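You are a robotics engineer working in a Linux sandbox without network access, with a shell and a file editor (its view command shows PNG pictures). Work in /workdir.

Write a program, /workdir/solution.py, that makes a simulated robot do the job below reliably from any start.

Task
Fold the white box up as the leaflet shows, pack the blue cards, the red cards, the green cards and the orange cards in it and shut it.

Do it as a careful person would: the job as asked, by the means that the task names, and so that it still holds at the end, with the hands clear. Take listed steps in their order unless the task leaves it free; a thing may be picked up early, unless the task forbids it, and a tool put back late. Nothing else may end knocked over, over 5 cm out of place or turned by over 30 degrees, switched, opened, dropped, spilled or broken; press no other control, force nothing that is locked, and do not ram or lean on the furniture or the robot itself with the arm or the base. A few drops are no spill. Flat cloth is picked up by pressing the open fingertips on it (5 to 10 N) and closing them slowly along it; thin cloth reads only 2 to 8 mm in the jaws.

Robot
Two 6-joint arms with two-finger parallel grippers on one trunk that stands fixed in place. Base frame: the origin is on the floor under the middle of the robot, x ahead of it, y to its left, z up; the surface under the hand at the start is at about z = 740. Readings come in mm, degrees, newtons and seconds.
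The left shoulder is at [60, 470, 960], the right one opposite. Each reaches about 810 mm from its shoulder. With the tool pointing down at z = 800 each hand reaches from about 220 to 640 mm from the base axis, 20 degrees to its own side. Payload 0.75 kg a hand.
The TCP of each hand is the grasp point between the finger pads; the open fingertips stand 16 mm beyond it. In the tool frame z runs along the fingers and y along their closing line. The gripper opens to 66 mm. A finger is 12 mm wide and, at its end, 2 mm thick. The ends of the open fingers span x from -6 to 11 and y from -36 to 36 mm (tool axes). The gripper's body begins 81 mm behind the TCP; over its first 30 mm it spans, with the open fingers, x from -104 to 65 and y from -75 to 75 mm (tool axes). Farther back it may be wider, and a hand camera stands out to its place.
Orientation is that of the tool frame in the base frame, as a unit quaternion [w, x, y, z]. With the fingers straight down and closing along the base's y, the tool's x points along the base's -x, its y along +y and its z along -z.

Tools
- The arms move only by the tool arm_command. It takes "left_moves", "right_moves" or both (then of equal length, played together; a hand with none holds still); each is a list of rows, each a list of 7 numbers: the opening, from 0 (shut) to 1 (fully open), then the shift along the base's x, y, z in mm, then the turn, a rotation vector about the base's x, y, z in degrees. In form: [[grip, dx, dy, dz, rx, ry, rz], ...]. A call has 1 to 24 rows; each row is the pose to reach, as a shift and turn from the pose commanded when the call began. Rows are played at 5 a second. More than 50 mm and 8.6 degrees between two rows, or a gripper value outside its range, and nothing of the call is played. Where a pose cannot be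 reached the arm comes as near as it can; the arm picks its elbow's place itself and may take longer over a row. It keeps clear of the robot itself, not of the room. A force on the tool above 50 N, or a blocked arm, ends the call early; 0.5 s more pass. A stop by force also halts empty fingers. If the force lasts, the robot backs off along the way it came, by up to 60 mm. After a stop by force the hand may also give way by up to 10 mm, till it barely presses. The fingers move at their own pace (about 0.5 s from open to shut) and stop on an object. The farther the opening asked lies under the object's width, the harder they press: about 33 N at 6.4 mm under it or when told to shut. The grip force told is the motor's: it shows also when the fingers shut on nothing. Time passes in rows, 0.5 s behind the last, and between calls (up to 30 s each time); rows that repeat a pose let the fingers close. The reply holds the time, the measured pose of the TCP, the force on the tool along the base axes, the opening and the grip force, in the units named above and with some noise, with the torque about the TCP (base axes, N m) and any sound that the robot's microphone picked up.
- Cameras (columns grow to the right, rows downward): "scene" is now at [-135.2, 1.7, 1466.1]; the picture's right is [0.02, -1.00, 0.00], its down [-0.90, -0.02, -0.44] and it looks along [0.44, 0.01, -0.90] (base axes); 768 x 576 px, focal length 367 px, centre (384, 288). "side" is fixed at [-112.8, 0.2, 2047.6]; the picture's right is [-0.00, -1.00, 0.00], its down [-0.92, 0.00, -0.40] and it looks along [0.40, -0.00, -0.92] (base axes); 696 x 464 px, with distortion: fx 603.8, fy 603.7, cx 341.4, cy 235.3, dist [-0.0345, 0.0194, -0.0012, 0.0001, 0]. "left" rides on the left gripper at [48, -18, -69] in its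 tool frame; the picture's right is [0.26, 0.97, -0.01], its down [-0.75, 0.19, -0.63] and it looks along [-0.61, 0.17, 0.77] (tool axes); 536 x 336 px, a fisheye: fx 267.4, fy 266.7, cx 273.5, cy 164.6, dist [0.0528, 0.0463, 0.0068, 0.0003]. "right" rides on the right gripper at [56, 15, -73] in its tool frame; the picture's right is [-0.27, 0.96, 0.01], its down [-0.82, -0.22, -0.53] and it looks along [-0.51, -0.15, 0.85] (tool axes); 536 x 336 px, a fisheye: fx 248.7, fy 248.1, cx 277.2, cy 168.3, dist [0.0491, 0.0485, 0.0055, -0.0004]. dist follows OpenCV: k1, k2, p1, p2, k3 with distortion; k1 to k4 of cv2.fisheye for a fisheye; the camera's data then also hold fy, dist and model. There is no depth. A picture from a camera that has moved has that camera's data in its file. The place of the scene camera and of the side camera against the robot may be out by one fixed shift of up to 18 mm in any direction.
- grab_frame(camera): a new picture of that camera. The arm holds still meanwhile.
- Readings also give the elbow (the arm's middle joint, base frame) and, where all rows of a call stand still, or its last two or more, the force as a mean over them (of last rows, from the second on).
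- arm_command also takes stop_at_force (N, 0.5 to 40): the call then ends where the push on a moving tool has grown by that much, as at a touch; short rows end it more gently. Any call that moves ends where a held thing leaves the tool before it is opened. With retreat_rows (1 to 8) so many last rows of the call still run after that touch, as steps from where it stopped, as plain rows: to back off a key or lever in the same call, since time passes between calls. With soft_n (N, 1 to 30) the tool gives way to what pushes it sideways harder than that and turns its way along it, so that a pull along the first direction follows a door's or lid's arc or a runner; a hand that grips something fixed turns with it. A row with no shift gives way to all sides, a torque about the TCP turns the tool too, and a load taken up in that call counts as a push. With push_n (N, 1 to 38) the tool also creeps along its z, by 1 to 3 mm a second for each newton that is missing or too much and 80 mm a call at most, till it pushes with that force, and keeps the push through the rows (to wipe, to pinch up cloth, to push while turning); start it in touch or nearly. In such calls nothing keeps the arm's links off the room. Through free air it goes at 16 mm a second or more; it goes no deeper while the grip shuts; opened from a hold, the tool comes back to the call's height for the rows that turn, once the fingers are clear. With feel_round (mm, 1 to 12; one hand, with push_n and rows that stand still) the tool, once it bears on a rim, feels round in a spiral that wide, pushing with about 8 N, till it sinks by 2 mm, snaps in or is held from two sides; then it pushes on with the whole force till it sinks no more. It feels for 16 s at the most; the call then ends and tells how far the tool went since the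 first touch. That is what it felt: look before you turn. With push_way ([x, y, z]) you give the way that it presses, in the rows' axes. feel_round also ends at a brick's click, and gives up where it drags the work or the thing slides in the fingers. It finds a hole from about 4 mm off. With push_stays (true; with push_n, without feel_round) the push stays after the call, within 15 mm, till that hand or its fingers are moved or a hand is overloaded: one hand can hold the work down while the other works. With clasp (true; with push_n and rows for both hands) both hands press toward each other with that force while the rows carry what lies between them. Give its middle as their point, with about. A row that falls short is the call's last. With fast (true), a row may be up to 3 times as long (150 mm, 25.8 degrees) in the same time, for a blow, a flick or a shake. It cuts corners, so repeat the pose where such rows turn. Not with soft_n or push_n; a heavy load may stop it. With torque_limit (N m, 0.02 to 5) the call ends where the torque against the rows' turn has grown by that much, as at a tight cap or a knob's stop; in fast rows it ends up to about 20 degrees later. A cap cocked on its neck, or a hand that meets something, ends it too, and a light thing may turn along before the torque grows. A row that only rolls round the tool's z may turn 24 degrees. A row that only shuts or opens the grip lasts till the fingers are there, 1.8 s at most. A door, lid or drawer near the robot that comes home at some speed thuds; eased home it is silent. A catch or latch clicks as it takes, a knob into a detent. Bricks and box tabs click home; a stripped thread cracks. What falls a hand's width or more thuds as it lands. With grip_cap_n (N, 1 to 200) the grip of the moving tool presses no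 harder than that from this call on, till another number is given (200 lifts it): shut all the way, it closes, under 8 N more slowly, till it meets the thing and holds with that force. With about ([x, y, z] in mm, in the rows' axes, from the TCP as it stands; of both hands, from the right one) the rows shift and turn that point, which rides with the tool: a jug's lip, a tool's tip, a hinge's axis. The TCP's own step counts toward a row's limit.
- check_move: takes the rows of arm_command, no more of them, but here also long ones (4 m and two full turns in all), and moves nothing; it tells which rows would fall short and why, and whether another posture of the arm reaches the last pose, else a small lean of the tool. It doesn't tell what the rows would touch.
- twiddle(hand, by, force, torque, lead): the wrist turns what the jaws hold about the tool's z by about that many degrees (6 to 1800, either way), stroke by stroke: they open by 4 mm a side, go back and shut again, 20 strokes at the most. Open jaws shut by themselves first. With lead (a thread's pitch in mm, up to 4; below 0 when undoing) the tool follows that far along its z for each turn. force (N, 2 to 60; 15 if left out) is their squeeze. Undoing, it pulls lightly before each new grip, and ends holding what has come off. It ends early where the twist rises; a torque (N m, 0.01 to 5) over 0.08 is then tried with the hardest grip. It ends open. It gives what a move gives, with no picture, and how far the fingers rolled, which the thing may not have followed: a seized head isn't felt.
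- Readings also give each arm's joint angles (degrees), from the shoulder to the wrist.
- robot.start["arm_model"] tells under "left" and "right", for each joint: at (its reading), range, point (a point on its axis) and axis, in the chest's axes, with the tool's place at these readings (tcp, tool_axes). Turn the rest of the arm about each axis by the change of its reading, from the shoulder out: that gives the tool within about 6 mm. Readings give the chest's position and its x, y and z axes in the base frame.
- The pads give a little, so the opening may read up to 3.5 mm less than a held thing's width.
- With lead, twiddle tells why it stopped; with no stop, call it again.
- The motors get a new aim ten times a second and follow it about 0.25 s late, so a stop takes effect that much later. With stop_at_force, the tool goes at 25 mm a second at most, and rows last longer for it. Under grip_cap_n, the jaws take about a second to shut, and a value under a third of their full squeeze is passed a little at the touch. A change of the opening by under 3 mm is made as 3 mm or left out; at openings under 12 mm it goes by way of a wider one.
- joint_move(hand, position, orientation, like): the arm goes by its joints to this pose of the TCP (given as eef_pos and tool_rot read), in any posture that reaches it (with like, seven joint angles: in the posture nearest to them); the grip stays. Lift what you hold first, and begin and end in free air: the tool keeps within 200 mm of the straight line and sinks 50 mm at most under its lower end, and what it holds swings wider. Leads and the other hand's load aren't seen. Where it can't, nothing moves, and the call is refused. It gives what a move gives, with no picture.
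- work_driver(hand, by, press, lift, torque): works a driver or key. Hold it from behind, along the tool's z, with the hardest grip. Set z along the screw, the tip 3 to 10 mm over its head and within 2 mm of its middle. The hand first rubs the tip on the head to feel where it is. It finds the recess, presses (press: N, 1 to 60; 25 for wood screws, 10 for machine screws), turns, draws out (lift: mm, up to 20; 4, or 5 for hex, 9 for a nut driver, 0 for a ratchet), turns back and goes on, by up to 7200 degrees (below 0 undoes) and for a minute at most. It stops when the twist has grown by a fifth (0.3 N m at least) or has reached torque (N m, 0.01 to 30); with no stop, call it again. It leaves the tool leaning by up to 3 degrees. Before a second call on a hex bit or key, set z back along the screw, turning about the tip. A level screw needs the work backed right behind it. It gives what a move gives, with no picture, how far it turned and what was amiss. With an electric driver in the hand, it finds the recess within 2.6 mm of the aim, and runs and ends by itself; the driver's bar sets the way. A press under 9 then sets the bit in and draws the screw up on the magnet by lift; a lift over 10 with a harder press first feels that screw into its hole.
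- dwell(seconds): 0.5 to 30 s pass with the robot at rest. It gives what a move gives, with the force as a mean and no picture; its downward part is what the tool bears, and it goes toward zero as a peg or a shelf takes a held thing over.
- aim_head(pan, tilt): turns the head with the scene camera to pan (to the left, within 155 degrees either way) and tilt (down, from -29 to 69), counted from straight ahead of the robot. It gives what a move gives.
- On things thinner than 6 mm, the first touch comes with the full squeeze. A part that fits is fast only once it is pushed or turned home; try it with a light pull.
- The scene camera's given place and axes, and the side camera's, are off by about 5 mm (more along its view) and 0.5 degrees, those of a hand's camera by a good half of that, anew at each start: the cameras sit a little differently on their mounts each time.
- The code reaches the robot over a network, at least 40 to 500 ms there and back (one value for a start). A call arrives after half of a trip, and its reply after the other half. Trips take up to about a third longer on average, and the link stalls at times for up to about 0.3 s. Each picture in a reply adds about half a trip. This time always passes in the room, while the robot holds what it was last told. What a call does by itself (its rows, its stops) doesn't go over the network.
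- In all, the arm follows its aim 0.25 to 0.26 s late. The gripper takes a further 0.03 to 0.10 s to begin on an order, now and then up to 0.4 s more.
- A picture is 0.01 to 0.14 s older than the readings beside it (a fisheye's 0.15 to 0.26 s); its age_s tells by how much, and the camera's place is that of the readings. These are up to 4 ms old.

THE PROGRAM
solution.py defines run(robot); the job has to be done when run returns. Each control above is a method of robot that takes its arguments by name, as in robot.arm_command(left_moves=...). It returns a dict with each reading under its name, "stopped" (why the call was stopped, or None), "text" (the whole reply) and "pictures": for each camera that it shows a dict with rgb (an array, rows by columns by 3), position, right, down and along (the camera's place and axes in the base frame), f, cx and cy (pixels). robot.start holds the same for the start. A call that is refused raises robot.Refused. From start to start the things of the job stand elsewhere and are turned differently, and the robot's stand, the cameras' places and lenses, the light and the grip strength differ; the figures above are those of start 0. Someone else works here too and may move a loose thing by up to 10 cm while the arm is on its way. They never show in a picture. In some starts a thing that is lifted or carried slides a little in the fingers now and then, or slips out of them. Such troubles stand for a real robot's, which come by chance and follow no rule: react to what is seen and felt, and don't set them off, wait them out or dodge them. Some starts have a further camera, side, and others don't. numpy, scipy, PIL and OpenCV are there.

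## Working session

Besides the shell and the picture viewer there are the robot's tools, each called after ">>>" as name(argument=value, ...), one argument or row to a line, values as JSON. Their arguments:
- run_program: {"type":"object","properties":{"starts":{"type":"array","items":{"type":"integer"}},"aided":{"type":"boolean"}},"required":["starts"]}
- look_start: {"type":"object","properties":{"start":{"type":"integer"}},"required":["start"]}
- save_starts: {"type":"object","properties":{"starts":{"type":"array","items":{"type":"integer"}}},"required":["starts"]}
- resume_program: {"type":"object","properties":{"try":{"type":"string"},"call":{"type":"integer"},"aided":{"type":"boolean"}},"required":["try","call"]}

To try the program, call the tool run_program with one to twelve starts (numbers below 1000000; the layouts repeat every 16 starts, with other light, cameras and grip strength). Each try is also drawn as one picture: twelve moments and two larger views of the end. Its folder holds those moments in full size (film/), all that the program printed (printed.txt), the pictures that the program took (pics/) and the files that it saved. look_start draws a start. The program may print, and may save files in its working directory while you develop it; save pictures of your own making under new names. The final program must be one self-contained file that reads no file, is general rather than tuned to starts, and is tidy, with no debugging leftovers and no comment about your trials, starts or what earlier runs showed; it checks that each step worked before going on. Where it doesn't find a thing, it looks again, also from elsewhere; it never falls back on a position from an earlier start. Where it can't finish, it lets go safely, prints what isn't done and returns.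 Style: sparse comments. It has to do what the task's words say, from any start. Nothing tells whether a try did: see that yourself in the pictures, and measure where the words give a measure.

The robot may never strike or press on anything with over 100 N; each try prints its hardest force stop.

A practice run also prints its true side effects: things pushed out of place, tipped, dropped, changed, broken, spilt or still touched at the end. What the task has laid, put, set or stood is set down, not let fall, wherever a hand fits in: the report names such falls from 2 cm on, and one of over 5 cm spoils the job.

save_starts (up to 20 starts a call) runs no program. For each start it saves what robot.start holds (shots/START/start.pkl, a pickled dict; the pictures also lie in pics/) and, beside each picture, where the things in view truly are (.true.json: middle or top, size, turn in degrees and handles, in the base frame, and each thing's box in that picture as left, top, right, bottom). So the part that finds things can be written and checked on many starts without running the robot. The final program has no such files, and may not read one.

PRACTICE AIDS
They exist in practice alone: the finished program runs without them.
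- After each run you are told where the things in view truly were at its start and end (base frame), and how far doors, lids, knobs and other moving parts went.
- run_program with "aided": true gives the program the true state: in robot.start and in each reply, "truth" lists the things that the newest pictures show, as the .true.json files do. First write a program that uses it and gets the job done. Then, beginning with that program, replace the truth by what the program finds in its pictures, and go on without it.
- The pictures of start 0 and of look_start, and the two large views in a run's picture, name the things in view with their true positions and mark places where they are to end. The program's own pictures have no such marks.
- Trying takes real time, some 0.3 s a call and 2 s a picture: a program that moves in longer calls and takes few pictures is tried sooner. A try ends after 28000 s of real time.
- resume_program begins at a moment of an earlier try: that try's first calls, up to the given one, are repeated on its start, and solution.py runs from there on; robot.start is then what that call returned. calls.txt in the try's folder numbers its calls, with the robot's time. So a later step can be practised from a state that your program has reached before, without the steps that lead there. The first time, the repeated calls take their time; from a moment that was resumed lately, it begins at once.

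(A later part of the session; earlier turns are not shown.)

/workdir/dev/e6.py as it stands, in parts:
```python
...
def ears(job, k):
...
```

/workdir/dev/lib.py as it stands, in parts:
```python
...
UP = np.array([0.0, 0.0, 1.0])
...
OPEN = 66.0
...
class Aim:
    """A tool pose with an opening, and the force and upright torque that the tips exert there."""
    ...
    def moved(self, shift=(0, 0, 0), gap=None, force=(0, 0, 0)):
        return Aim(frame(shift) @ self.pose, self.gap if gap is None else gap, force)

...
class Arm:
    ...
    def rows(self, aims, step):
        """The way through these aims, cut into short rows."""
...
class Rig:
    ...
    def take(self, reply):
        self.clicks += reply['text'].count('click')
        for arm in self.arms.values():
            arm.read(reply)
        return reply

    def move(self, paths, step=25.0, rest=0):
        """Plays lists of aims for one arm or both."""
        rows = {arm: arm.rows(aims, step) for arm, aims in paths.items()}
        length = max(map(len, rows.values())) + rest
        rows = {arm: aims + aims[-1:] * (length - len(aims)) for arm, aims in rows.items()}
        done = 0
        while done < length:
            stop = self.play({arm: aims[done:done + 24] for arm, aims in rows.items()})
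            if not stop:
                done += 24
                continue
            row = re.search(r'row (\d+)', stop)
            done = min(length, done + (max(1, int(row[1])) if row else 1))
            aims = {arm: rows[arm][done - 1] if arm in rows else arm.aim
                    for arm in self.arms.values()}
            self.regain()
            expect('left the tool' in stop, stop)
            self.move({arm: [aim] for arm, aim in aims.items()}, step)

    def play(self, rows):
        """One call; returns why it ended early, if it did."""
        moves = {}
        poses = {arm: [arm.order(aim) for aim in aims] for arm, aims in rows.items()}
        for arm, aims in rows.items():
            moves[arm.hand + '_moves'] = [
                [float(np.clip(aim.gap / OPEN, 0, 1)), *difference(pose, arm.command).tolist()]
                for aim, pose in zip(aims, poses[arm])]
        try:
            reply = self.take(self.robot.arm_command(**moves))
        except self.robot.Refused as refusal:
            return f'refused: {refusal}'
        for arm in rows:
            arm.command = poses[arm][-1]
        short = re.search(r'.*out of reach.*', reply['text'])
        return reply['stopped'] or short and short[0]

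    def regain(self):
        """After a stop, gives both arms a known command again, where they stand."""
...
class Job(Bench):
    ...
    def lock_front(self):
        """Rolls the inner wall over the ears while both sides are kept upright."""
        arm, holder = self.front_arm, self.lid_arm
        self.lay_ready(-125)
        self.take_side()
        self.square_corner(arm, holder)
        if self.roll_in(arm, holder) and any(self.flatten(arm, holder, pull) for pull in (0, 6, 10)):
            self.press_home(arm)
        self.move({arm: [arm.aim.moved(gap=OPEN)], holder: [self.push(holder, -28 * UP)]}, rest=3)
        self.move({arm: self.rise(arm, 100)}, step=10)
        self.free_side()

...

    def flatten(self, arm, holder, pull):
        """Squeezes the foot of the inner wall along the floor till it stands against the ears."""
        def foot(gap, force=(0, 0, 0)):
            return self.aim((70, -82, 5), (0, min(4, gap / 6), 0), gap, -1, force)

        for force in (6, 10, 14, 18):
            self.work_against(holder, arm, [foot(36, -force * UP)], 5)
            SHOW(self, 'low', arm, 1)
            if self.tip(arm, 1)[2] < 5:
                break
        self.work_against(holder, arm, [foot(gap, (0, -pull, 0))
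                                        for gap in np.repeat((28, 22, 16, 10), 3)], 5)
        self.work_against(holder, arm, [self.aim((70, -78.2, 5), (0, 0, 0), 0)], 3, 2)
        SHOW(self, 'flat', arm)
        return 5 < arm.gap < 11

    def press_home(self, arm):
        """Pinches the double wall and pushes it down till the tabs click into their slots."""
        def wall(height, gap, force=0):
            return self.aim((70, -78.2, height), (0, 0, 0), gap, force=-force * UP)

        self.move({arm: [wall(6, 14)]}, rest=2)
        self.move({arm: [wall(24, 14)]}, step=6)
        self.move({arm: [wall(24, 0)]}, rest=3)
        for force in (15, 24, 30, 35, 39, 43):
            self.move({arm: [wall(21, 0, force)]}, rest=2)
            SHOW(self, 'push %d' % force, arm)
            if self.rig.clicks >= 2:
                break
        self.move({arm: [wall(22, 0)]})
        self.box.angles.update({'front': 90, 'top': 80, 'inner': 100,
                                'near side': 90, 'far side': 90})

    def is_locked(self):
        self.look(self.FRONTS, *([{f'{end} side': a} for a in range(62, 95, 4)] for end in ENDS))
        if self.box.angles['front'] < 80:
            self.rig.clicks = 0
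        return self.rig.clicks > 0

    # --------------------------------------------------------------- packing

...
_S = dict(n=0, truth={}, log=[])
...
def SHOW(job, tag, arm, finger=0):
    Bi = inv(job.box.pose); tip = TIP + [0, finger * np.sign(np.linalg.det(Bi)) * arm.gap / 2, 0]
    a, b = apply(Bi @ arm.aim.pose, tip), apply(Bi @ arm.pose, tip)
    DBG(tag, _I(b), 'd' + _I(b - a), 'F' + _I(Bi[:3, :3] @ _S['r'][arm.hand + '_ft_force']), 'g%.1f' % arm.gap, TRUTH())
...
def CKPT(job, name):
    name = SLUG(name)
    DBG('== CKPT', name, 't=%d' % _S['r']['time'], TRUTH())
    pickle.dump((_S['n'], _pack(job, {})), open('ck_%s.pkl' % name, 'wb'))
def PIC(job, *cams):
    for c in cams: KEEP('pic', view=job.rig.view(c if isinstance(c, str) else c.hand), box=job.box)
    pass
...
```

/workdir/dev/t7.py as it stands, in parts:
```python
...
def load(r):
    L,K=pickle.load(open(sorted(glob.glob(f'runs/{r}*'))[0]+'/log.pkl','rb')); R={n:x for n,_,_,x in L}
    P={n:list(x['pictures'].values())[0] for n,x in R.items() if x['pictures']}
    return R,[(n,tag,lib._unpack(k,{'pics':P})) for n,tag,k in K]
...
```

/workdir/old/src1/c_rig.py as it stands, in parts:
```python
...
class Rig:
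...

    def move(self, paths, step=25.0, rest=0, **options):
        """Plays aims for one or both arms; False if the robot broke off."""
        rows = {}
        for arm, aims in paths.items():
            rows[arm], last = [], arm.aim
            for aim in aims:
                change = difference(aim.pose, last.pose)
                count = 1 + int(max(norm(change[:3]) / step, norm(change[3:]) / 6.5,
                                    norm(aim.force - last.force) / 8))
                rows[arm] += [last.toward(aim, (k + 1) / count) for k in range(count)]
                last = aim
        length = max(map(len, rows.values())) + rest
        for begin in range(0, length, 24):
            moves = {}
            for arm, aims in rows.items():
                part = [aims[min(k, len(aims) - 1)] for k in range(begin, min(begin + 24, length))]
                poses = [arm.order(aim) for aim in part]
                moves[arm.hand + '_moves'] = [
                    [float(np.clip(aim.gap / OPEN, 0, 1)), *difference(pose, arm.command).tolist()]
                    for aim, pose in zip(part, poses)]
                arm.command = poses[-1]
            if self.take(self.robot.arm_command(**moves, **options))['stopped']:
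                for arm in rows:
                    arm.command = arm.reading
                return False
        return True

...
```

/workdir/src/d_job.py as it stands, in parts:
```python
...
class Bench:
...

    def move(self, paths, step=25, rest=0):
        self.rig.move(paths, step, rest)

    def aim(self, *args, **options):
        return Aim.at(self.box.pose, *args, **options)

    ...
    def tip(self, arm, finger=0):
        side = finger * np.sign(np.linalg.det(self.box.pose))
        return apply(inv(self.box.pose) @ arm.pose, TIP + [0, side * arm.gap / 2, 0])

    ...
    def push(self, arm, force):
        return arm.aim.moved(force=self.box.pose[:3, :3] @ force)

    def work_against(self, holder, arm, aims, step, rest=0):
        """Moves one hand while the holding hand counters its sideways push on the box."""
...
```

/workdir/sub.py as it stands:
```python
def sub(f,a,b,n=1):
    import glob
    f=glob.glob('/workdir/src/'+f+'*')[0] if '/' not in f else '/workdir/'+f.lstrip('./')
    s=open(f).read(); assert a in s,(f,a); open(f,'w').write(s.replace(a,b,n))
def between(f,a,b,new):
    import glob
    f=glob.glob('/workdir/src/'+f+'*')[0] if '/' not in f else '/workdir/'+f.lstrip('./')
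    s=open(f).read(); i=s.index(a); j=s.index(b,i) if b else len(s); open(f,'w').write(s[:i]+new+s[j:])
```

```bash
cd /workdir; python3 - <<'E'
from sub import *
sub('c_',"def move(self, paths, step=25.0, rest=0):","def move(self, paths, step=25.0, rest=0, **options):")
sub('c_',"stop = self.play({arm: aims[done:done + 24] for arm, aims in rows.items()})","stop = self.play({arm: aims[done:done + 24] for arm, aims in rows.items()}, options)")
sub('c_',"def play(self, rows):","def play(self, rows, options):")
sub('c_',"self.robot.arm_command(**moves)","self.robot.arm_command(**moves, **options)")
sub('d_',"""    def move(self, paths, step=25, rest=0):
        self.rig.move(paths, step, rest)""","""    def move(self, paths, step=25, rest=0, **options):
        self.rig.move(paths, step, rest, **options)""")
between('e_',"    def flatten(self","    def is_locked",'''    def flatten(self, arm, holder, pull):
        """Squeezes the inner wall by its edge between the tabs till it stands against the ears."""
        def foot(gap, force=(0, 0, 0)):
            return self.aim((26, gap - 82, 3.5), (0, min(5, gap / 4 - 2), 0), gap, 1, force)

        for force in (5, 9, 13, 17):
            self.work_against(holder, arm, [foot(min(35, arm.gap + 8), -force * UP)], 5)
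            SHOW(self, 'low', arm, 1)
            if self.tip(arm, 1)[2] < 5:
                break
        self.work_against(holder, arm, [foot(gap, (0, -pull, 0))
                                        for gap in np.repeat((28, 22, 16, 10), 3)], 5)
        SHOW(self, 'sq %.0fN' % _S['r'][arm.hand + '_finger_force'], arm, 1)
        self.work_against(holder, arm, [self.aim((26, -78.2, 4), (0, 0, 0), 0)], 3, 2)
        SHOW(self, 'flat %.0fN' % _S['r'][arm.hand + '_finger_force'], arm)
        return 5 < arm.gap < 11

    def press_home(self, arm):
        """Pinches the double wall and strokes it down till the tabs click into their slots."""
        def wall(height, gap, force=0):
            return self.aim((26, -78.2, height), (0, 0, 0), gap, force=-force * UP)

        self.move({arm: [wall(4, 0)]}, rest=4, grip_cap_n=6)
        SHOW(self, 'eased %.0fN' % _S['r'][arm.hand + '_finger_force'], arm)
        for squeeze in (12, 20, 200):
            self.move({arm: [wall(6, 14)]}, rest=2)
            self.move({arm: [wall(24, 14)]}, step=6)
            self.move({arm: [wall(24, 0)]}, rest=4, grip_cap_n=squeeze)
            for force in (12, 20, 27, 33, 38, 42):
                self.move({arm: [wall(21, 0, force)]}, rest=2)
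                SHOW(self, 'push %d %.0fN' % (force, _S['r'][arm.hand + '_finger_force']), arm)
                if self.rig.clicks >= 2 or self.tip(arm)[2] < 15:
                    break
            self.move({arm: [wall(15, 0)]})
            if self.rig.clicks >= 2:
                break
        self.box.angles.update({'front': 90, 'top': 84, 'inner': 96,
                                'near side': 90, 'far side': 90})

''')
sub('e_',"        self.move({arm: [arm.aim.moved(gap=OPEN)], holder: [self.push(holder, -28 * UP)]}, rest=3)\n","        self.move({arm: [arm.aim.moved(gap=OPEN)], holder: [self.push(holder, -28 * UP)]},\n                  rest=3, grip_cap_n=200)\n")
sub('e_',"            self.move({arm: [wall(6, 14)]}, rest=2)\n","            self.move({arm: [arm.aim.moved(gap=14)]}, rest=2)\n")
E
sed -i 's/^for k in .DBG SHOW CKPT/import collections; G["_S"]["r"]=collections.defaultdict(float)\n&/' dry; ./build all; ./dry | grep -v pry: ; UNTIL=locking TRIES=1 ./build all 053_start6:raising
```

```text
228 ['r'] nearwing fold_flap:18>hold:5 {'lim': 7}
238 ['r'] nearwing fold_flap:28>withdraw:3 {'lim': 7}
DONE
dry ok: 335 moves, 880 s
resume runs/053_start6 call 242
```

>>> resume_program(
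  try="053_start6",
  call=242,
  aided=true,
)

```text
start 6: the program ran to its end; ended at 557 s after 38 calls; force stops 0; side effects: none; picture: runs/054_start6/film.png
truly, at the start (base frame, mm): white box middle [486.0, -121.0, 745.0], turned 8.0 degrees; blue cards middle [617.0, -347.0, 754.0], turned 105.0 degrees; white box inside top [485.0, -119.0, 747.0], turned 8.0 degrees; red cards middle [426.0, -471.0, 754.0], turned 65.0 degrees; green cards middle [419.0, 417.0, 754.0], turned -64.0 degrees; orange cards middle [379.0, 284.0, 754.0], turned 67.0 degrees; white box left lid wing middle [338.0, 72.0, 745.0], turned to 0.0 degrees (shut 90.0, open 0.0); white box lid middle [458.0, 85.0, 745.0], turned to 0.0 degrees (shut 90.0, open 0.0); white box left back ear middle [342.0, -33.0, 745.0], turned to 0.0 degrees (shut 90.0, open 0.0); white box lid flap middle [445.0, 181.0, 745.0], turned to 0.0 degrees (shut 90.0, open 0.0); white box back wall middle [471.0, -15.0, 745.0], turned to -0.0 degrees (shut 90.0, open 0.0); white box left side middle [356.0, -138.0, 745.0], turned to 0.0 degrees (shut 90.0, open 0.0); white box right lid wing middle [577.0, 104.0, 745.0], turned to 0.0 degrees (shut 90.0, open 0.0); white box left front ear middle [370.0, -245.0, 745.0], turned to -0.0 degrees (shut 90.0, open 0.0); white box right back ear middle [601.0, 2.0, 745.0], turned to 0.0 degrees (shut 90.0, open 0.0); white box front wall middle [500.0, -226.0, 745.0], turned to -0.0 degrees (shut 90.0, open 0.0)
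truly, at the end (base frame, mm): white box middle [424.0, -122.0, 745.0], turned -1.0 degrees; blue cards middle [573.0, -376.0, 754.0], turned 179.0 degrees; white box inside top [424.0, -120.0, 747.0], turned -1.0 degrees; red cards middle [426.0, -471.0, 754.0], turned 65.0 degrees; green cards middle [419.0, 417.0, 754.0], turned -64.0 degrees; orange cards middle [536.0, 347.0, 754.0], turned -1.0 degrees; white box wall top middle [423.0, -201.0, 794.0], turned to 91.7 degrees (shut 90.0, open 0.0); white box lid flap middle [428.0, 182.0, 745.0], turned to 0.0 degrees (shut 90.0, open 0.0); white box front wall middle [423.0, -204.0, 770.0], turned to 88.7 degrees (shut 90.0, open 0.0); white box inner wall middle [423.0, -190.0, 772.0], turned to 69.6 degrees (shut 90.0, open 0.0); white box right front ear middle [501.0, -202.0, 770.0], turned to 89.5 degrees (shut 90.0, open 0.0); white box left front ear middle [346.0, -199.0, 770.0], turned to 89.5 degrees (shut 90.0, open 0.0); white box lid middle [427.0, 85.0, 745.0], turned to 0.1 degrees (shut 90.0, open 0.0); white box right lid wing middle [548.0, 87.0, 745.0], turned to 0.2 degrees (shut 90.0, open 0.0); white box left lid wing middle [306.0, 90.0, 745.0], turned to 0.0 degrees (shut 90.0, open 0.0); white box right side middle [531.0, -123.0, 770.0], turned to 89.3 degrees (shut 90.0, open 0.0)
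truly, parts that move: white box left lid wing turns from 90 (shut) to 0 (open) degrees: 0 at the start, 0 to 0 on the way, 0 at the end; white box lid turns from 90 (shut) to 0 (open) degrees: 0 at the start, -0.1 to 0.1 on the way, 0.1 at the end; white box left back ear turns from 90 (shut) to 0 (open) degrees: 0 at the start, -7.4 to 172 on the way, 84.6 at the end; white box lid flap turns from 90 (shut) to 0 (open) degrees: 0 at the start, 0 to 0 on the way, 0 at the end; white box back wall turns from 90 (shut) to 0 (open) degrees: -0 at the start, -0.2 to 0.3 on the way, -0.2 at the end; white box left side turns from 90 (shut) to 0 (open) degrees: 0 at the start, -0.2 to 136.9 on the way, 89.4 at the end; white box right lid wing turns from 90 (shut) to 0 (open) degrees: 0 at the start, 0 to 0.2 on the way, 0.2 at the end; white box left front ear turns from 90 (shut) to 0 (open) degrees: -0 at the start, -3.2 to 172 on the way, 89.5 at the end
EXC
```

```bash
cd /workdir && ./lg | cut -c1-170; for s in 9 14; do grep -v '!! stopped' runs/053_start$s/log.txt | cut -c1-150 | sed -n '/CKPT locking/,/CKPT nearwing/p'; done
```

```text
## runs/054_start6 03:42
247 side (-110 26 4) d(-4 1 -1) F(-2 3 28) g2.2 | (411 -124 745 1 0) front=16 Lbe=85 Lfe=91 Lside=89 Rbe=91 Rfe=91 Rside=68 top=83
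248 located err -0.8 -1.6 y0.9 nfe-8 nbe+9| 
251 side (120 -75 30) d(7 -4 9) F(14 -2 2) g62.2 | front=44 Rside=84
252 corner (78 -87 39) d(5 2 7) F(-6 -14 6) g63.2 | front=91 Lfe=98 Lside=87 Rfe=98 Rside=87 top=77
253 swung (77 -82 39) d(6 2 7) F(-4 -8 5) g66.0 | 
254 backed (75 -47 61) d(5 2 6) F(3 -5 -1) g41.8 | 
255 rolled (76 -50 38) d(6 4 9) F(-3 -5 13) g31.0 | inner=19 Lfe=94 Lside=92 Rfe=94 Rside=92 top=99
256 low (38 -48 13) d(12 -1 9) F(10 5 4) g34.4 | inner=47 Lfe=92 Rfe=92
257 low (36 -48 12) d(10 -1 8) F(9 4 4) g34.4 | 
258 low (33 -49 10) d(7 -1 7) F(7 3 5) g34.2 | inner=50
259 low (28 -48 3) d(2 -1 0) F(5 4 4) g34.6 | Lfe=90 Rfe=90
260 sq 21N (26 -57 5) d(0 7 2) F(4 5 -6) g25.2 | (411 -124 748 1 1) front=89 inner=63 top=96
261 flat 21N (26 -70 5) d(0 8 1) F(10 11 -4) g24.8 | 
262 low (25 -55 3) d(-1 -5 -1) F(-8 -7 9) g31.2 | (410 -125 745 1 0) 
263 sq 19N (25 -59 3) d(-1 6 0) F(8 14 0) g24.6 | inner=66 top=94
264 flat 18N (24 -72 4) d(-2 6 0) F(6 7 -1) g24.4 | 
265 low (25 -56 3) d(-1 -6 -1) F(-10 -8 10) g31.8 | 
266 sq 19N (23 -61 4) d(-3 3 0) F(5 14 0) g24.4 | (409 -127 746 0 0) inner=68 top=93
267 flat 20N (23 -75 3) d(-3 3 -1) F(5 7 0) g22.6 | inner=74 top=89
280 look [80, 89, 63] err 2.5 -1.0 y1.3 top-9 inner-14 nfe-7 nbe+9| (424 -122 745 -1 0) inner=70 Lside=89 Rside=89 top=92
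280 AGAIN locking the inner wall
280 Traceback (most recent call last):  line 1783, in run main(job, RESUME and RESUME[0])  line 1823, in main job.insist(*s, tries=TRIES)  line 1305, in insist raise Unfi
351 == CKPT locking t=657 | 
364 look [92, 67, 61] err -0.3 -0.2 y0.0 inner-38 nbe+9| (412 -123 745 0 0) top=85
369 in (140 228 5) d(-5 3 3) F(24 -1 3) g66.1 | 
374 pried 4 6 (134 228 27) d(-5 3 2) F(24 -3 3) g66.1 | Rwing=32
376 located err -0.0 0.3 y-0.9 inner-38 fw-10 nbe+9| Rwing=11
377 folded (69 224 12) d(-4 -1 5) F(-3 4 12) g22.9 | Rwing=172
386 look [89, 65, 53] err 0.1 -0.2 y-0.7 inner-38 nbe+9| Rwing=90
386 == CKPT farwing t=720 | 
388 packs b(-1 3 0 0) s2.0 r(-2 -2 0 0) s1.5 g(-3 -4 1 0) s1.7 o(-1 2 -1 0) s1.9
402 look [87, 66, 52] err 0.5 0.4 y-0.4 inner-37 nbe+9| (398 -168 745 0 0) inner=93
407 in (-152 215 0) d(-7 0 -2) F(-24 4 6) g65.9 | 
421 pried 13 13 (-152 215 0) d(-8 0 -8) F(-21 -4 -26) g65.9 | 
423 located err -0.8 0.7 y-0.2 inner-37 nbe+9| 
424 folded (-75 219 6) d(-2 4 1) F(-5 8 11) g24.4 | 
432 look [87, 64, 52] err -0.2 0.2 y-0.3 inner-37 nbe+9| 
432 AGAIN folding the near wing
437 in (-151 216 0) d(-6 1 -2) F(-24 4 6) g65.9 | Rbe=93
451 pried 13 13 (-151 216 0) d(-7 1 -8) F(-21 -3 -25) g65.9 | 
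453 located err -0.7 0.3 y-0.4 inner-37 nbe+9| Rbe=95
454 folded (-76 220 6) d(-3 5 1) F(-6 10 12) g23.9 | 
462 look [89, 66, 52] err 0.3 -0.1 y-0.3 inner-37 nbe+9| 
462 AGAIN folding the near wing
462 Traceback (most recent call last):  line 1776, in run main(job, RESUME and RESUME[0])  line 1816, in main job.insist(*s, tries=TRIES)  line 1305, 
411 == CKPT locking t=801 | 
425 look [92, 64, 74] err -0.7 0.5 y-0.6 inner-36 nfe+6 nbe+8| (418 -123 748 0 0) 
430 in (144 227 6) d(-1 2 4) F(17 1 6) g66.0 | (420 -125 748 0 0) 
440 pried 9 13 (133 231 28) d(-6 6 2) F(24 0 3) g66.0 | (418 -123 748 0 0) Rwing=34
442 located err -1.9 0.8 y-0.5 inner-36 fw-13 nfe+6 nbe+8| (416 -123 748 0 0) Rwing=13
443 folded (80 227 11) d(7 2 4) F(3 0 10) g24.2 | (414 -120 748 1 0) Rwing=172
452 look [88, 60, 70] err 0.2 0.4 y-0.6 inner-36 nfe+6 nbe+8| (416 -120 748 1 0) Rwing=89
452 == CKPT farwing t=873 | 
454 packs b(4 -2 0 -2) s2.1 r(-8 -5 1 6) s1.6 g(-2 3 1 -2) s1.9 o(3 2 0 -2) s1.6
468 look [87, 64, 70] err -0.6 0.2 y-0.4 inner-35 nfe+6 nbe+8| (404 -168 748 0 0) inner=92 top=87
473 in (-148 216 -1) d(-3 1 -3) F(-21 4 6) g66.0 | (400 -168 748 0 0) 
487 pried 13 13 (-148 215 1) d(-4 0 -9) F(-21 0 -16) g66.0 | Lwing=4
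489 located err -2.5 1.8 y-0.7 inner-35 nw-10 nfe+6 nbe+8| (405 -172 748 -1 0) Lwing=11
490 folded (-90 211 3) d(-17 -4 -3) F(-11 7 9) g24.8 | (415 -181 748 -2 0) Lwing=78
498 look [86, 63, 75] err -0.4 1.1 y-0.2 inner-35 nfe+6 nbe+8| (405 -170 748 -1 0) Lwing=42
498 AGAIN folding the near wing
503 folded (-71 214 9) d(2 -1 4) F(-6 7 13) g24.2 | (408 -171 748 -1 0) Lwing=172 Rbe=97
511 look [85, 62, 61] err -1.0 0.4 y-0.2 inner-35 nfe+6 nbe+8| Lwing=90
511 == CKPT nearwing t=979 | 
```

```bash
cd /workdir; python3 - <<'E'
from sub import *
between('e_',"    def flatten(self","    def press_home",'''    def flatten(self, arm, holder, pull):
        """Squeezes the inner wall upright by its edge; rocking eases its tabs over the floor."""
        def foot(width, lean, gap, force, height=3):
            aim = self.aim((26, width - 82, height), (0, lean, 0), width + max(0, 0.8 * lean), 1, force)
            return Aim(aim.pose, gap, aim.force)

        width = min(arm.gap, 27)
        for force in (6, 12, 18):
            self.work_against(holder, arm, [foot(width, 9, width + 13, -force * UP)], 5)
            SHOW(self, 'low', arm, 1)
            if self.tip(arm, 1)[2] < 5:
                break
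        width = min(width, 24)
        self.work_against(holder, arm, [foot(width, 9, width, -4 * UP)], 5, 1)
        self.work_against(holder, arm, [foot(width, 9, 0, (0, -pull, -5))], 5, 1)
        SHOW(self, 'sq %.0fN' % _S['r'][arm.hand + '_finger_force'], arm, 1)
        for lean in (7, 5, 3, 1, -1):
            self.work_against(holder, arm, [foot(min(width, arm.gap), lean, 0, (0, -pull, -3), 6 - lean / 3)], 5, 1)
            SHOW(self, 'rock %.0fN' % _S['r'][arm.hand + '_finger_force'], arm, 1)
        return 5 < arm.gap < 11

''')
sub('e_',"for pull in (0, 6, 10)","for pull in (0, 0, 6, 6)")
E
UNTIL=locking TRIES=1 ./build all 053_start6:raising
```

```text
resume runs/053_start6 call 242
```

>>> resume_program(
  try="053_start6",
  call=242,
  aided=true,
)

```text
start 6: the program ran to its end; ended at 573 s after 57 calls; force stops 0; side effects: cardbox hangs over the edge; picture: runs/055_start6/film.png
truly, at the start (base frame, mm): white box middle [486.0, -121.0, 745.0], turned 8.0 degrees; blue cards middle [617.0, -347.0, 754.0], turned 105.0 degrees; white box inside top [485.0, -119.0, 747.0], turned 8.0 degrees; red cards middle [426.0, -471.0, 754.0], turned 65.0 degrees; green cards middle [419.0, 417.0, 754.0], turned -64.0 degrees; orange cards middle [379.0, 284.0, 754.0], turned 67.0 degrees; white box left lid wing middle [338.0, 72.0, 745.0], turned to 0.0 degrees (shut 90.0, open 0.0); white box lid middle [458.0, 85.0, 745.0], turned to 0.0 degrees (shut 90.0, open 0.0); white box left back ear middle [342.0, -33.0, 745.0], turned to 0.0 degrees (shut 90.0, open 0.0); white box lid flap middle [445.0, 181.0, 745.0], turned to 0.0 degrees (shut 90.0, open 0.0); white box back wall middle [471.0, -15.0, 745.0], turned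 to -0.0 degrees (shut 90.0, open 0.0); white box left side middle [356.0, -138.0, 745.0], turned to 0.0 degrees (shut 90.0, open 0.0); white box right lid wing middle [577.0, 104.0, 745.0], turned to 0.0 degrees (shut 90.0, open 0.0); white box left front ear middle [370.0, -245.0, 745.0], turned to -0.0 degrees (shut 90.0, open 0.0); white box right back ear middle [601.0, 2.0, 745.0], turned to 0.0 degrees (shut 90.0, open 0.0); white box front wall middle [500.0, -226.0, 745.0], turned to -0.0 degrees (shut 90.0, open 0.0)
truly, at the end (base frame, mm): white box middle [372.0, -135.0, 745.0], turned -6.0 degrees; blue cards middle [573.0, -376.0, 754.0], turned 179.0 degrees; white box inside top [372.0, -134.0, 747.0], turned -6.0 degrees; red cards middle [426.0, -471.0, 754.0], turned 65.0 degrees; green cards middle [419.0, 417.0, 754.0], turned -64.0 degrees; orange cards middle [536.0, 347.0, 754.0], turned -1.0 degrees; white box wall top middle [363.0, -214.0, 795.0], turned to 80.8 degrees (shut 90.0, open 0.0); white box lid flap middle [406.0, 166.0, 745.0], turned to 0.2 degrees (shut 90.0, open 0.0); white box front wall middle [363.0, -217.0, 770.0], turned to 89.5 degrees (shut 90.0, open 0.0); white box inner wall middle [364.0, -210.0, 771.0], turned to 98.2 degrees (shut 90.0, open 0.0); white box left front ear middle [287.0, -205.0, 770.0], turned to 89.6 degrees (shut 90.0, open 0.0); white box lid middle [395.0, 70.0, 745.0], turned to -0.0 degrees (shut 90.0, open 0.0); white box right lid wing middle [515.0, 60.0, 746.0], turned to 1.0 degrees (shut 90.0, open 0.0); white box left lid wing middle [275.0, 87.0, 745.0], turned to 0.0 degrees (shut 90.0, open 0.0); white box right side middle [478.0, -147.0, 770.0], turned to 88.7 degrees (shut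 90.0, open 0.0); white box left side middle [266.0, -124.0, 770.0], turned to 90.4 degrees (shut 90.0, open 0.0)
truly, parts that move: white box left lid wing turns from 90 (shut) to 0 (open) degrees: 0 at the start, 0 to 0 on the way, 0 at the end; white box lid turns from 90 (shut) to 0 (open) degrees: 0 at the start, 0 to 0 on the way, -0 at the end; white box left back ear turns from 90 (shut) to 0 (open) degrees: 0 at the start, 0 to 84.8 on the way, 84.8 at the end; white box lid flap turns from 90 (shut) to 0 (open) degrees: 0 at the start, 0 to 0.2 on the way, 0.2 at the end; white box back wall turns from 90 (shut) to 0 (open) degrees: -0 at the start, -0.8 to -0 on the way, -0 at the end; white box left side turns from 90 (shut) to 0 (open) degrees: 0 at the start, 0 to 91.6 on the way, 90.4 at the end; white box right lid wing turns from 90 (shut) to 0 (open) degrees: 0 at the start, 0 to 1 on the way, 1 at the end; white box left front ear turns from 90 (shut) to 0 (open) degrees: -0 at the start, -0 to 97.5 on the way, 89.6 at the end
```

```bash
cd /workdir && ./lg | cut -c1-140 | tail -n +8
```

```text
255 rolled (76 -50 38) d(6 4 9) F(-4 -6 12) g30.6 | inner=20 Lfe=94 Lside=92 Rfe=94 Rside=91 top=99
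256 low (30 -47 10) d(4 5 7) F(5 4 3) g40.0 | inner=48 Lfe=91 Rfe=91
257 low (27 -49 5) d(1 4 2) F(4 4 4) g40.2 | inner=50
259 sq 22N (26 -55 4) d(0 4 0) F(6 5 -4) g28.8 | inner=60 top=97
260 rock 18N (26 -57 4) d(0 3 0) F(5 5 -2) g27.2 | inner=64 Rside=90
261 rock 20N (26 -57 4) d(0 2 0) F(6 7 -2) g25.8 | front=89 top=95
262 rock 19N (26 -57 4) d(0 1 -1) F(8 7 -5) g25.2 | inner=66
263 rock 18N (26 -58 4) d(0 0 -2) F(6 5 -3) g24.8 | 
264 rock 21N (26 -58 5) d(0 0 -2) F(7 6 -2) g24.4 | inner=68 top=93
265 low (26 -55 3) d(0 0 0) F(-7 -5 9) g36.8 | 
267 sq 21N (26 -59 3) d(0 2 0) F(-2 -2 10) g25.8 | front=91 inner=76 Lfe=92 top=86
268 rock 18N (26 -61 4) d(0 1 0) F(3 4 1) g22.6 | inner=82 top=82
269 rock 18N (26 -63 5) d(0 -1 0) F(5 4 0) g20.2 | front=89 inner=87 Lfe=90 top=80
270 rock 19N (26 -65 5) d(0 -1 0) F(5 3 0) g18.0 | inner=92 top=77
271 rock 16N (26 -66 5) d(0 -1 -1) F(6 4 -1) g16.8 | inner=95 top=75
272 rock 14N (26 -66 5) d(0 -1 -2) F(7 4 -2) g16.2 | 
273 low (25 -63 3) d(-1 0 0) F(-6 -5 8) g28.8 | Rside=88
275 sq 22N (25 -74 4) d(-1 -2 0) F(0 3 10) g11.2 | front=90 inner=110 top=70
276 rock 20N (25 -74 4) d(-1 1 0) F(8 11 -3) g9.4 | 
277 rock 18N (25 -74 4) d(-1 1 -1) F(7 10 -3) g8.8 | 
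278 rock 18N (25 -74 4) d(-1 0 -1) F(7 11 -3) g8.6 | 
279 rock 18N (25 -74 3) d(-1 0 -2) F(8 11 -5) g8.4 | 
280 rock 17N (25 -74 3) d(-1 -1 -3) F(7 10 -6) g8.4 | 
281 eased 8N (25 -79 3) d(-1 0 -1) F(-6 -5 1) g8.8 | inner=108 top=72
282   !!  ['heard: click, click']
285 push 12 16N (26 -79 25) d(0 -1 4) F(-5 -4 16) g8.8 | inner=100 top=80
299 look [83, 86, 71] err -0.1 -3.0 y0.5 inner-42 nfe-7 nbe+9| (372 -135 745 -6 0) inner=98
299 == CKPT locking t=573 | 
```

```bash
cd /workdir && ./tr 055_start6 locking 284 295; ./tr 054_start6 ../../053_start6/ck_raising 267 275 2>/dev/null | head -0; python3 - <<'E'
import pickle
L=pickle.load(open('/workdir/runs/055_start6/log.pkl','rb'))[0]
for n,name,kw,r in L:
    if 286<=n<=292: print(n,{k:(len(v),[round(x[0]*66) for x in v]) if 'moves' in k else v for k,v in kw.items()},r['time'],r['left_finger_gap'],r['right_finger_gap'])
E
```

```text
284  R(72 -59 25) g9 F(2 0 0) l(-70 27 4) g2 F(1 -9 30) | (410 -125 745 1 0) front=90 inner=100 Lbe=85 Lfe=90 Lside=92 Rbe=91 Rfe=90 Rside=89 top=80
285  R(72 -59 25) g9 F(-4 -4 16) l(-70 28 4) g3 F(3 -12 25) | 
286  R(72 -59 25) g9 F(-7 -8 17) l(-70 28 4) g2 F(2 -11 25) | 
287  R(74 -57 17) g66 F(-2 -2 2) L(-71 27 4) g2 F(-1 -1 27) | inner=98
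288  R(73 -58 99) g66 F(0 -1 -4) l(-71 27 4) g2 F(1 0 28) | 
289  r(73 -58 100) g66 F(1 0 -3) L(-72 28 4) g2 F(4 -7 -5) | (410 -123 746 1 0) 
290  r(73 -58 100) g66 F(1 0 -4) L(-74 27 6) g14 F(7 -9 -5) | (414 -125 748 1 0) 
291  r(73 -58 100) g66 F(2 0 -3) L(-79 26 23) g48 F(6 -9 -4) | (423 -128 759 -1 3) 
292  r(73 -58 100) g66 F(1 1 -3) L(-30 259 144) g60 F(5 -6 -2) | (372 -135 745 -6 0) 
293  r(74 -58 100) g66 F(1 0 -4) L(-8 352 162) g63 F(6 -4 0) | 
294  R(65 -188 162) g66 F(6 4 -1) l(-8 353 162) g63 F(6 -3 -1) | 
286 {'right_moves': (2, [0, 0])} 547.4 2.4 8.8
287 {'right_moves': (4, [66, 66, 66, 66]), 'left_moves': (4, [0, 0, 0, 0]), 'grip_cap_n': 200} 548.8 2.2 66.0
288 {'right_moves': (10, [66, 66, 66, 66, 66, 66, 66, 66, 66, 66])} 551.4 2.2 66.0
289 {'left_moves': (5, [0, 0, 0, 0, 0])} 553.0 2.2 66.0
290 {'left_moves': (2, [14, 14])} 553.9 14.2 66.0
291 {'left_moves': (6, [14, 14, 14, 31, 48, 48])} 555.7 48.4 66.0
292 {'left_moves': (24, [48, 48, 48, 48, 49, 49, 50, 51, 51, 52, 52, 53, 54, 54, 55, 56, 56, 57, 58, 58, 59, 60, 60, 61])} 561.2 60.4 66.0
```

```bash
cd /workdir; cat > dev/t28.py <<'E'
import pickle,glob,sys,numpy as np
# calls in which the box moved or tilted a lot
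for d in sorted(glob.glob('runs/%s*'%sys.argv[1])):
    L=pickle.load(open(d+'/log.pkl','rb'))[0]; last=None; out=[]
    ck=[(int(l.split()[0]),l.split()[3]) for l in open(d+'/log.txt') if '== CKPT' in l]
    for n,name,kw,r in L:
        b=[x for x in r.get('truth',[]) if x['name']=='white box']
        if not b: continue
        p=np.r_[b[0]['centre'],b[0]['yaw'],b[0]['tilt']]
        if last is not None and (abs(p-last)>[8,8,5,3,2.5]).any():
            out.append('%s@%d%s g%.0f/%.0f'%(next((c for k,c in ck if k>=n),'?'),n,np.round(p-last).astype(int).tolist(),r.get('left_finger_gap',-1),r.get('right_finger_gap',-1)))
        last=p
    print(d[5:],' | '.join(o.replace(' ','',4) for o in out if len(sys.argv)<3 or o.startswith(tuple(sys.argv[2:]))))
E
python3 dev/t28.py 053 lock rais '?'; python3 dev/t28.py 054; python3 dev/t28.py 050;  python3 dev/t28.py 047
```

```text
053_start10 raising@257[1,-47,0,1,0] g2/64 | raising@275[0,-2,12,0,5] g2/65 | raising@277[1,2,-12,-1,-5] g2/65
053_start14 raising@317[6,-49,-1,0,0] g2/65 | raising@335[0,-2,12,0,5] g2/65 | raising@337[1,2,-16,0,-6] g2/65 | locking@369[1,6,0,4,0] g4/62
053_start15 
053_start3 raising@198[-2,-48,1,2,0] g2/64 | raising@216[0,0,12,0,5] g2/64 | raising@218[1,0,-11,0,-5] g2/64
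053_start5 raising@222[5,-45,0,3,0] g2/65 | raising@240[-2,0,10,0,4] g2/65 | raising@242[0,1,-10,0,-5] g2/66
053_start6 raising@200[2,-46,0,2,0] g2/64 | raising@218[0,0,13,1,5] g2/64 | raising@220[0,2,-14,0,-5] g2/65 | ?@269[9,1,19,1,1] g48/66 | ?@270[3,-3,-19,-9,-1] g60/66 | ?@283[-14,-1,-1,7,0] g2/66 | ?@319[8,-4,13,-1,3] g48/66 | ?@320[-28,-6,-14,-11,-3] g60/66
053_start8 raising@246[8,-48,0,2,0] g2/64 | raising@264[1,-1,12,0,5] g2/63 | raising@266[-1,3,-16,0,-6] g2/64 | locking@332[8,-3,11,-2,3] g48/66 | locking@333[-12,9,-12,-18,-3] g60/66
053_start9 raising@239[2,-49,0,1,0] g2/66 | raising@257[3,-2,13,0,5] g2/66 | raising@259[-1,1,-14,0,-5] g2/66 | ?@393[-14,-47,1,0,0] g64/8
054_start6 ?@272[10,4,-3,-1,0] g48/66
050_start2 
047_start1 
```

```bash
cd /workdir && cat > dev/e24.py <<'E'
def main(job, resumed):
    rig = job.rig; rig.take(rig.robot.start); a = job.lid_arm
    for x in rig.arms.values(): x.aim = Aim(x.pose, 0 if x is a else 66)
    rig.regain(); job.move({x: [x.aim] for x in rig.arms.values()}); SHOW(job, 'start', a); PIC(job, 'left')
    a0 = a.aim
    for g in (14, 30):
        job.move({a: [a0.moved(gap=g)]}, rest=3); SHOW(job, 'open', a); PIC(job, 'left')
    for z in (4, 10, 20):
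        job.move({a: [a0.moved(UP * z, gap=30)]}, rest=1); SHOW(job, 'up', a); PIC(job, 'left')
    PIC(job, 'right', 'scene')
E
./build e24 053_start6:raising
```

```text
resume runs/053_start6 call 242
```

>>> resume_program(
  try="055_start6",
  call=289,
  aided=true,
)

```text
start 6: the program ran to its end; ended at 562 s after 16 calls; force stops 0; side effects: the hand isn't clear of cardbox; picture: runs/056_start6/film.png
truly, at the start (base frame, mm): white box middle [486.0, -121.0, 745.0], turned 8.0 degrees; blue cards middle [617.0, -347.0, 754.0], turned 105.0 degrees; white box inside top [485.0, -119.0, 747.0], turned 8.0 degrees; red cards middle [426.0, -471.0, 754.0], turned 65.0 degrees; green cards middle [419.0, 417.0, 754.0], turned -64.0 degrees; orange cards middle [379.0, 284.0, 754.0], turned 67.0 degrees; white box left lid wing middle [338.0, 72.0, 745.0], turned to 0.0 degrees (shut 90.0, open 0.0); white box lid middle [458.0, 85.0, 745.0], turned to 0.0 degrees (shut 90.0, open 0.0); white box left back ear middle [342.0, -33.0, 745.0], turned to 0.0 degrees (shut 90.0, open 0.0); white box lid flap middle [445.0, 181.0, 745.0], turned to 0.0 degrees (shut 90.0, open 0.0); white box back wall middle [471.0, -15.0, 745.0], turned to -0.0 degrees (shut 90.0, open 0.0); white box left side middle [356.0, -138.0, 745.0], turned to 0.0 degrees (shut 90.0, open 0.0); white box right lid wing middle [577.0, 104.0, 745.0], turned to 0.0 degrees (shut 90.0, open 0.0); white box left front ear middle [370.0, -245.0, 745.0], turned to -0.0 degrees (shut 90.0, open 0.0); white box right back ear middle [601.0, 2.0, 745.0], turned to 0.0 degrees (shut 90.0, open 0.0); white box front wall middle [500.0, -226.0, 745.0], turned to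 -0.0 degrees (shut 90.0, open 0.0)
truly, at the end (base frame, mm): white box middle [422.0, -122.0, 745.0], turned 1.0 degrees; blue cards middle [573.0, -376.0, 754.0], turned 179.0 degrees; white box inside top [422.0, -121.0, 747.0], turned 1.0 degrees; red cards middle [426.0, -471.0, 754.0], turned 65.0 degrees; green cards middle [419.0, 417.0, 754.0], turned -64.0 degrees; orange cards middle [536.0, 347.0, 754.0], turned -1.0 degrees; white box left side middle [316.0, -124.0, 770.0], turned to 90.6 degrees (shut 90.0, open 0.0); white box left back ear middle [343.0, -43.0, 770.0], turned to 84.8 degrees (shut 90.0, open 0.0); white box wall top middle [423.0, -201.0, 795.0], turned to 80.8 degrees (shut 90.0, open 0.0); white box inner wall middle [423.0, -197.0, 771.0], turned to 98.2 degrees (shut 90.0, open 0.0); white box front wall middle [423.0, -204.0, 770.0], turned to 89.5 degrees (shut 90.0, open 0.0); white box left front ear middle [346.0, -202.0, 770.0], turned to 89.6 degrees (shut 90.0, open 0.0); white box back wall middle [421.0, -16.0, 745.0], turned to -0.0 degrees (shut 90.0, open 0.0); white box right side middle [529.0, -121.0, 770.0], turned to 88.7 degrees (shut 90.0, open 0.0); white box left lid wing middle [299.0, 87.0, 745.0], turned to 0.0 degrees (shut 90.0, open 0.0); white box right back ear middle [501.0, -44.0, 770.0], turned to 91.1 degrees (shut 90.0, open 0.0)
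truly, parts that move: white box left lid wing turns from 90 (shut) to 0 (open) degrees: 0 at the start, 0 to 0 on the way, 0 at the end; white box lid turns from 90 (shut) to 0 (open) degrees: 0 at the start, 0 to 0 on the way, -0 at the end; white box left back ear turns from 90 (shut) to 0 (open) degrees: 0 at the start, 0 to 84.8 on the way, 84.8 at the end; white box lid flap turns from 90 (shut) to 0 (open) degrees: 0 at the start, 0 to 0 on the way, -0 at the end; white box back wall turns from 90 (shut) to 0 (open) degrees: -0 at the start, -0 to 0.2 on the way, -0 at the end; white box left side turns from 90 (shut) to 0 (open) degrees: 0 at the start, 0 to 91.6 on the way, 90.6 at the end; white box right lid wing turns from 90 (shut) to 0 (open) degrees: 0 at the start, 0 to 0.1 on the way, 0.1 at the end; white box left front ear turns from 90 (shut) to 0 (open) degrees: -0 at the start, -0 to 97.5 on the way, 89.6 at the end
```

```bash
cd /workdir && ./lg | cut -c1-170; ls runs/056*/pics | grep png; cat m
```

```text
## runs/056_start6 03:51
245 start (-110 26 4) d(1 0 0) F(3 -10 -4) g2.2 | (410 -124 746 1 0) front=90 inner=98 Lbe=85 Lfe=90 Lside=92 Rfe=90 Rside=89 top=81
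247 open (-111 27 4) d(0 0 0) F(1 -4 -2) g14.4 | (415 -123 745 1 0) 
249 open (-111 27 4) d(0 0 0) F(3 -7 -2) g30.2 | (424 -123 745 1 0) 
251 up (-112 28 4) d(-1 1 -4) F(2 -6 -5) g30.4 | 
253 up (-111 27 12) d(-1 1 -2) F(3 -8 -4) g30.4 | 
255 up (-112 27 21) d(-1 1 -3) F(3 -7 -3) g30.4 | (422 -122 745 1 0) 
341_left.png
344_left.png
346_left.png
348_left.png
350_left.png
352_left.png
353_right.png
354_scene.png
#!/usr/bin/env python3
# ./m RUN cols width CALLNUM... (pictures by call number from log.pkl; a-b ranges ok) -> pics/a.png
import sys,glob,os,pickle
from PIL import Image, ImageDraw
a=sys.argv[1:]
d=sorted(glob.glob('/workdir/runs/'+('*' if a[0]=='.' else a[0] if '_' in a[0] else a[0]+'_*')))[-1]
cols=int(a[1]); w=int(a[2]); h=w*336//536
P={n:(c,p['rgb']) for n,_,_,r in pickle.load(open(d+'/log.pkl','rb'))[0] for c,p in r['pictures'].items()}
fs=[]
for x in a[3:]:
    lo,hi=(x.split('-')*2)[:2]; fs+=[n for n in P if int(lo)<=n<=int(hi) and P[n][0] not in os.environ.get('SKIP','')]
fs=fs or [max(P)]
W=Image.new('RGB',(cols*w,((len(fs)+cols-1)//cols)*h))
crop=eval(os.environ.get('CROP','(234,200,534,388)'))
for k,n in enumerate(fs):
    c,im=P[n]; im=Image.fromarray(im)
    if c=='scene': im=im.crop(crop)
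    elif c!='side': im=im.rotate(180)
    im=im.resize((w,h),Image.LANCZOS); ImageDraw.Draw(im).text((3,3),f'{n} {c}',fill=(255,255,0))
    W.paste(im,((k%cols)*w,(k//cols)*h))
W.save('/workdir/pics/a.png')
```

```bash
cd /workdir && ./m 056 2 536 246 250 254 256
```

```text
(no output)
```

View /workdir/pics/a.png

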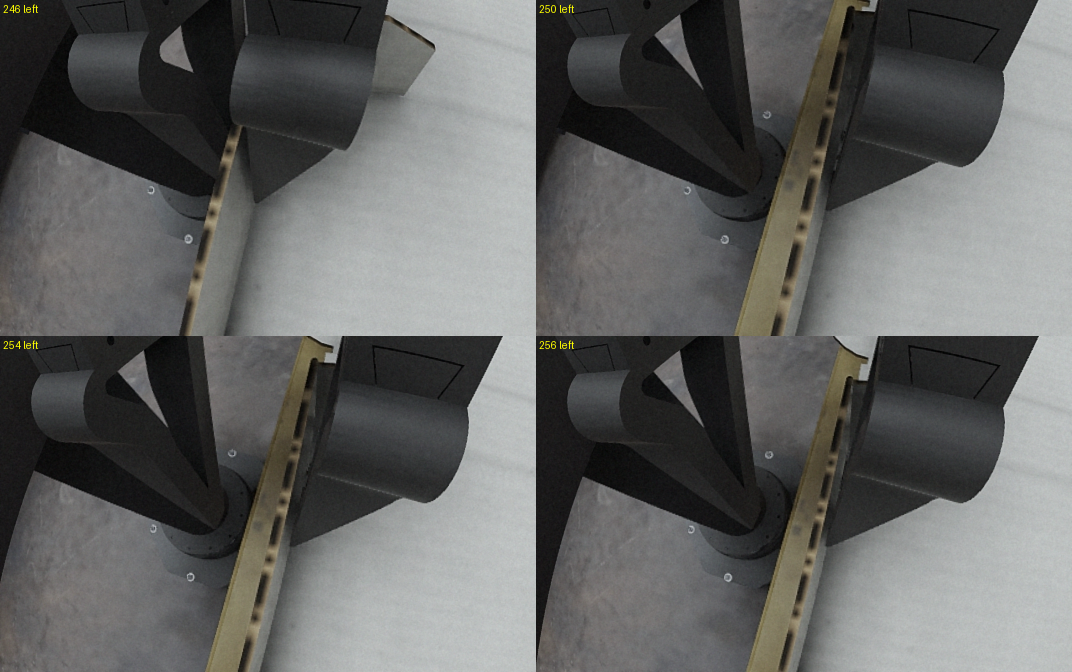

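```bash
cd /workdir
grep -h ' table ' runs/053_*/log.txt | cut -c1-50 | paste - <(ls -d runs/053_*); W=120 ./lg ' in \(-1' 2>/dev/null | head -0; R=053 W=110 ./lg ' (in|pried [0-9 ]+) \(-1'; grep -n "def table_front" -A22 src/b_vision.py
```

```text
34 table [-12. 292.] [452.9 -19.9 736.8] err 0.0 0	runs/053_start10
34 table [ 11. 252.] [ 424.6 -103.3  746.6] err 0.	runs/053_start14
34 table [ -3. 260.] [442.6 -25.5 743.3] err 0.0 0	runs/053_start15
34 table [ -2. 232.] [360.1 -17.  730.1] err 0.0 0	runs/053_start3
34 table [  0. 256.] [ 428.5 -109.1  731.9] err 0.	runs/053_start5
34 table [  0. 296.] [ 487.4 -115.   746.8] err 0.	runs/053_start6
34 table [-11. 236.] [471.4 -22.4 742.5] err 0.0 0	runs/053_start8
34 table [  6. 248.] [424.1 -64.9 740.6] err 0.0 0	runs/053_start9
## runs/053_start10 03:56
146 in (-155 46 -3) d(2 -4 -4) F(-22 -5 5) g66.1 | 
152 pried 5 4 (-146 48 27) d(3 -2 -3) F(-18 -3 1) g66.1 | Lside=37
385 in (-143 218 0) d(2 3 -2) F(-21 6 8) g66.1 | Rbe=96 Rwing=89
391 pried 5 9 (-132 217 29) d(7 2 4) F(-22 12 7) g66.1 | Lwing=45
407 in (-1 321 3) d(-1 -5 3) F(-8 28 11) g65.9 | Rbe=93
## runs/053_start14 03:56
134 in (-164 46 -2) d(-7 -4 -4) F(-25 -11 7) g66.0 | (401 -80 748 -2 0) 
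148 pried 13 13 (-164 47 -1) d(-8 -3 -10) F(0 0 0) g66.0 | 
203 in (-163 50 1) d(-7 0 0) F(-27 -10 17) g66.0 | (409 -74 748 -1 0) 
211 pried 7 7 (-145 51 32) d(5 1 3) F(-21 -4 5) g66.0 | (419 -69 748 0 0) Lside=38
473 in (-148 216 -1) d(-3 1 -3) F(-21 4 6) g66.0 | (400 -168 748 0 0) 
487 pried 13 13 (-148 215 1) d(-4 0 -9) F(-21 0 -16) g66.0 | Lwing=4
## runs/053_start15 03:56
## runs/053_start3 03:56
101 in (-155 50 2) d(1 0 0) F(-24 -8 10) g66.1 | 
107 pried 5 6 (-146 52 30) d(4 2 3) F(-17 -3 1) g66.1 | Lside=36
325 in (-143 217 2) d(2 2 1) F(-20 7 10) g66.1 | 
332 pried 6 11 (-138 216 23) d(2 1 1) F(-23 7 2) g66.1 | Lwing=31
348 in (-1 321 1) d(-1 -5 2) F(-10 30 12) g66.1 | 
356 pried 7 11 (-1 311 28) d(-1 -10 10) F(-6 27 10) g66.1 | flap=41
## runs/053_start5 03:56
117 in (-154 44 -2) d(3 -6 -3) F(-21 -10 8) g66.0 | 
131 pried 13 13 (-154 44 -2) d(2 -6 -10) F(-20 0 -18) g66.0 | 
350 in (-142 217 0) d(3 2 -2) F(-21 4 7) g66.0 | Rbe=97
356 pried 5 6 (-137 217 20) d(2 2 -4) F(-18 2 -2) g66.0 | Lwing=30
372 in (-1 322 3) d(-1 -4 3) F(-10 29 12) g66.0 | Rbe=92
## runs/053_start6 03:56
104 in (-152 47 -1) d(5 -3 -3) F(-21 -6 6) g66.0 | 
109 pried 4 4 (-144 48 28) d(5 -2 -2) F(-15 -1 0) g66.0 | Lside=36
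## runs/053_start8 03:56
118 in (-157 46 1) d(0 -4 -1) F(-23 -10 9) g66.1 | 
124 pried 5 6 (-145 49 33) d(4 -1 3) F(-18 -2 3) g66.1 | Lside=42
400 in (-152 216 3) d(-7 1 2) F(-27 15 20) g66.0 | (404 -171 750 1 0) Rbe=96 Rwing=88
424 in (-1 322 2) d(-1 -4 2) F(-10 31 11) g66.1 | 
## runs/053_start9 03:56
111 in (-155 48 1) d(1 -2 -1) F(-23 -9 8) g65.9 | 
118 pried 6 6 (-148 50 27) d(2 0 0) F(-18 -3 0) g65.9 | (414 -72 745 0 0) Lside=32
407 in (-152 215 0) d(-7 0 -2) F(-24 4 6) g65.9 | 
421 pried 13 13 (-152 215 0) d(-8 0 -8) F(-21 -4 -26) g65.9 | 
437 in (-151 216 0) d(-6 1 -2) F(-24 4 6) g65.9 | Rbe=93
451 pried 13 13 (-151 216 0) d(-7 1 -8) F(-21 -3 -25) g65.9 | 
341:def table_front(view, height):
342-    """The table's near edge, as the coefficients of x in y."""
343-    def colours(x, y):
344-        points = np.stack(np.broadcast_arrays(x, y, height), -1)
345-        logs = np.log(sample(view.rgb, view.pixels(points)) + 15)
346-        return logs - 0.6 * logs.mean(-1, keepdims=True)
347-
348-    x, y = np.mgrid[180:380:4, -400:401:10]
349-    wood = np.median(colours(x + 180, np.copysign(300, y) + y / 3), axis=(0, 1))
350-    lines = []
351-    for slope in np.arange(-0.2, 0.21, 0.01):
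352-        unlike = norm(colours(x + slope * y, y) - wood, axis=2).clip(0, 0.35).mean(1)
353-        step = unlike[:-4] - unlike[4:]
354-        lines.append((step.max(), slope, x[step.argmax() + 2, 0]))
355-    return max(lines)[1:]
356-
357-
358-def finger_shift(view, tool):
359-    """The shift of a hand camera that lays the open fingers on their picture."""
360-    depth, width = np.linspace(2, 50, 13), np.linspace(-0.3, 6.7, 6)
361-    edge = np.c_[-1.8 - 0.21 * depth, 0 * depth, TIP[2] - depth]
362-    end = np.c_[width, 0 * width, 0 * width + TIP[2]]
363-    points = np.vstack([np.vstack([edge, end]) + [0, s * OPEN / 2, 0] for s in (1, -1)])
```

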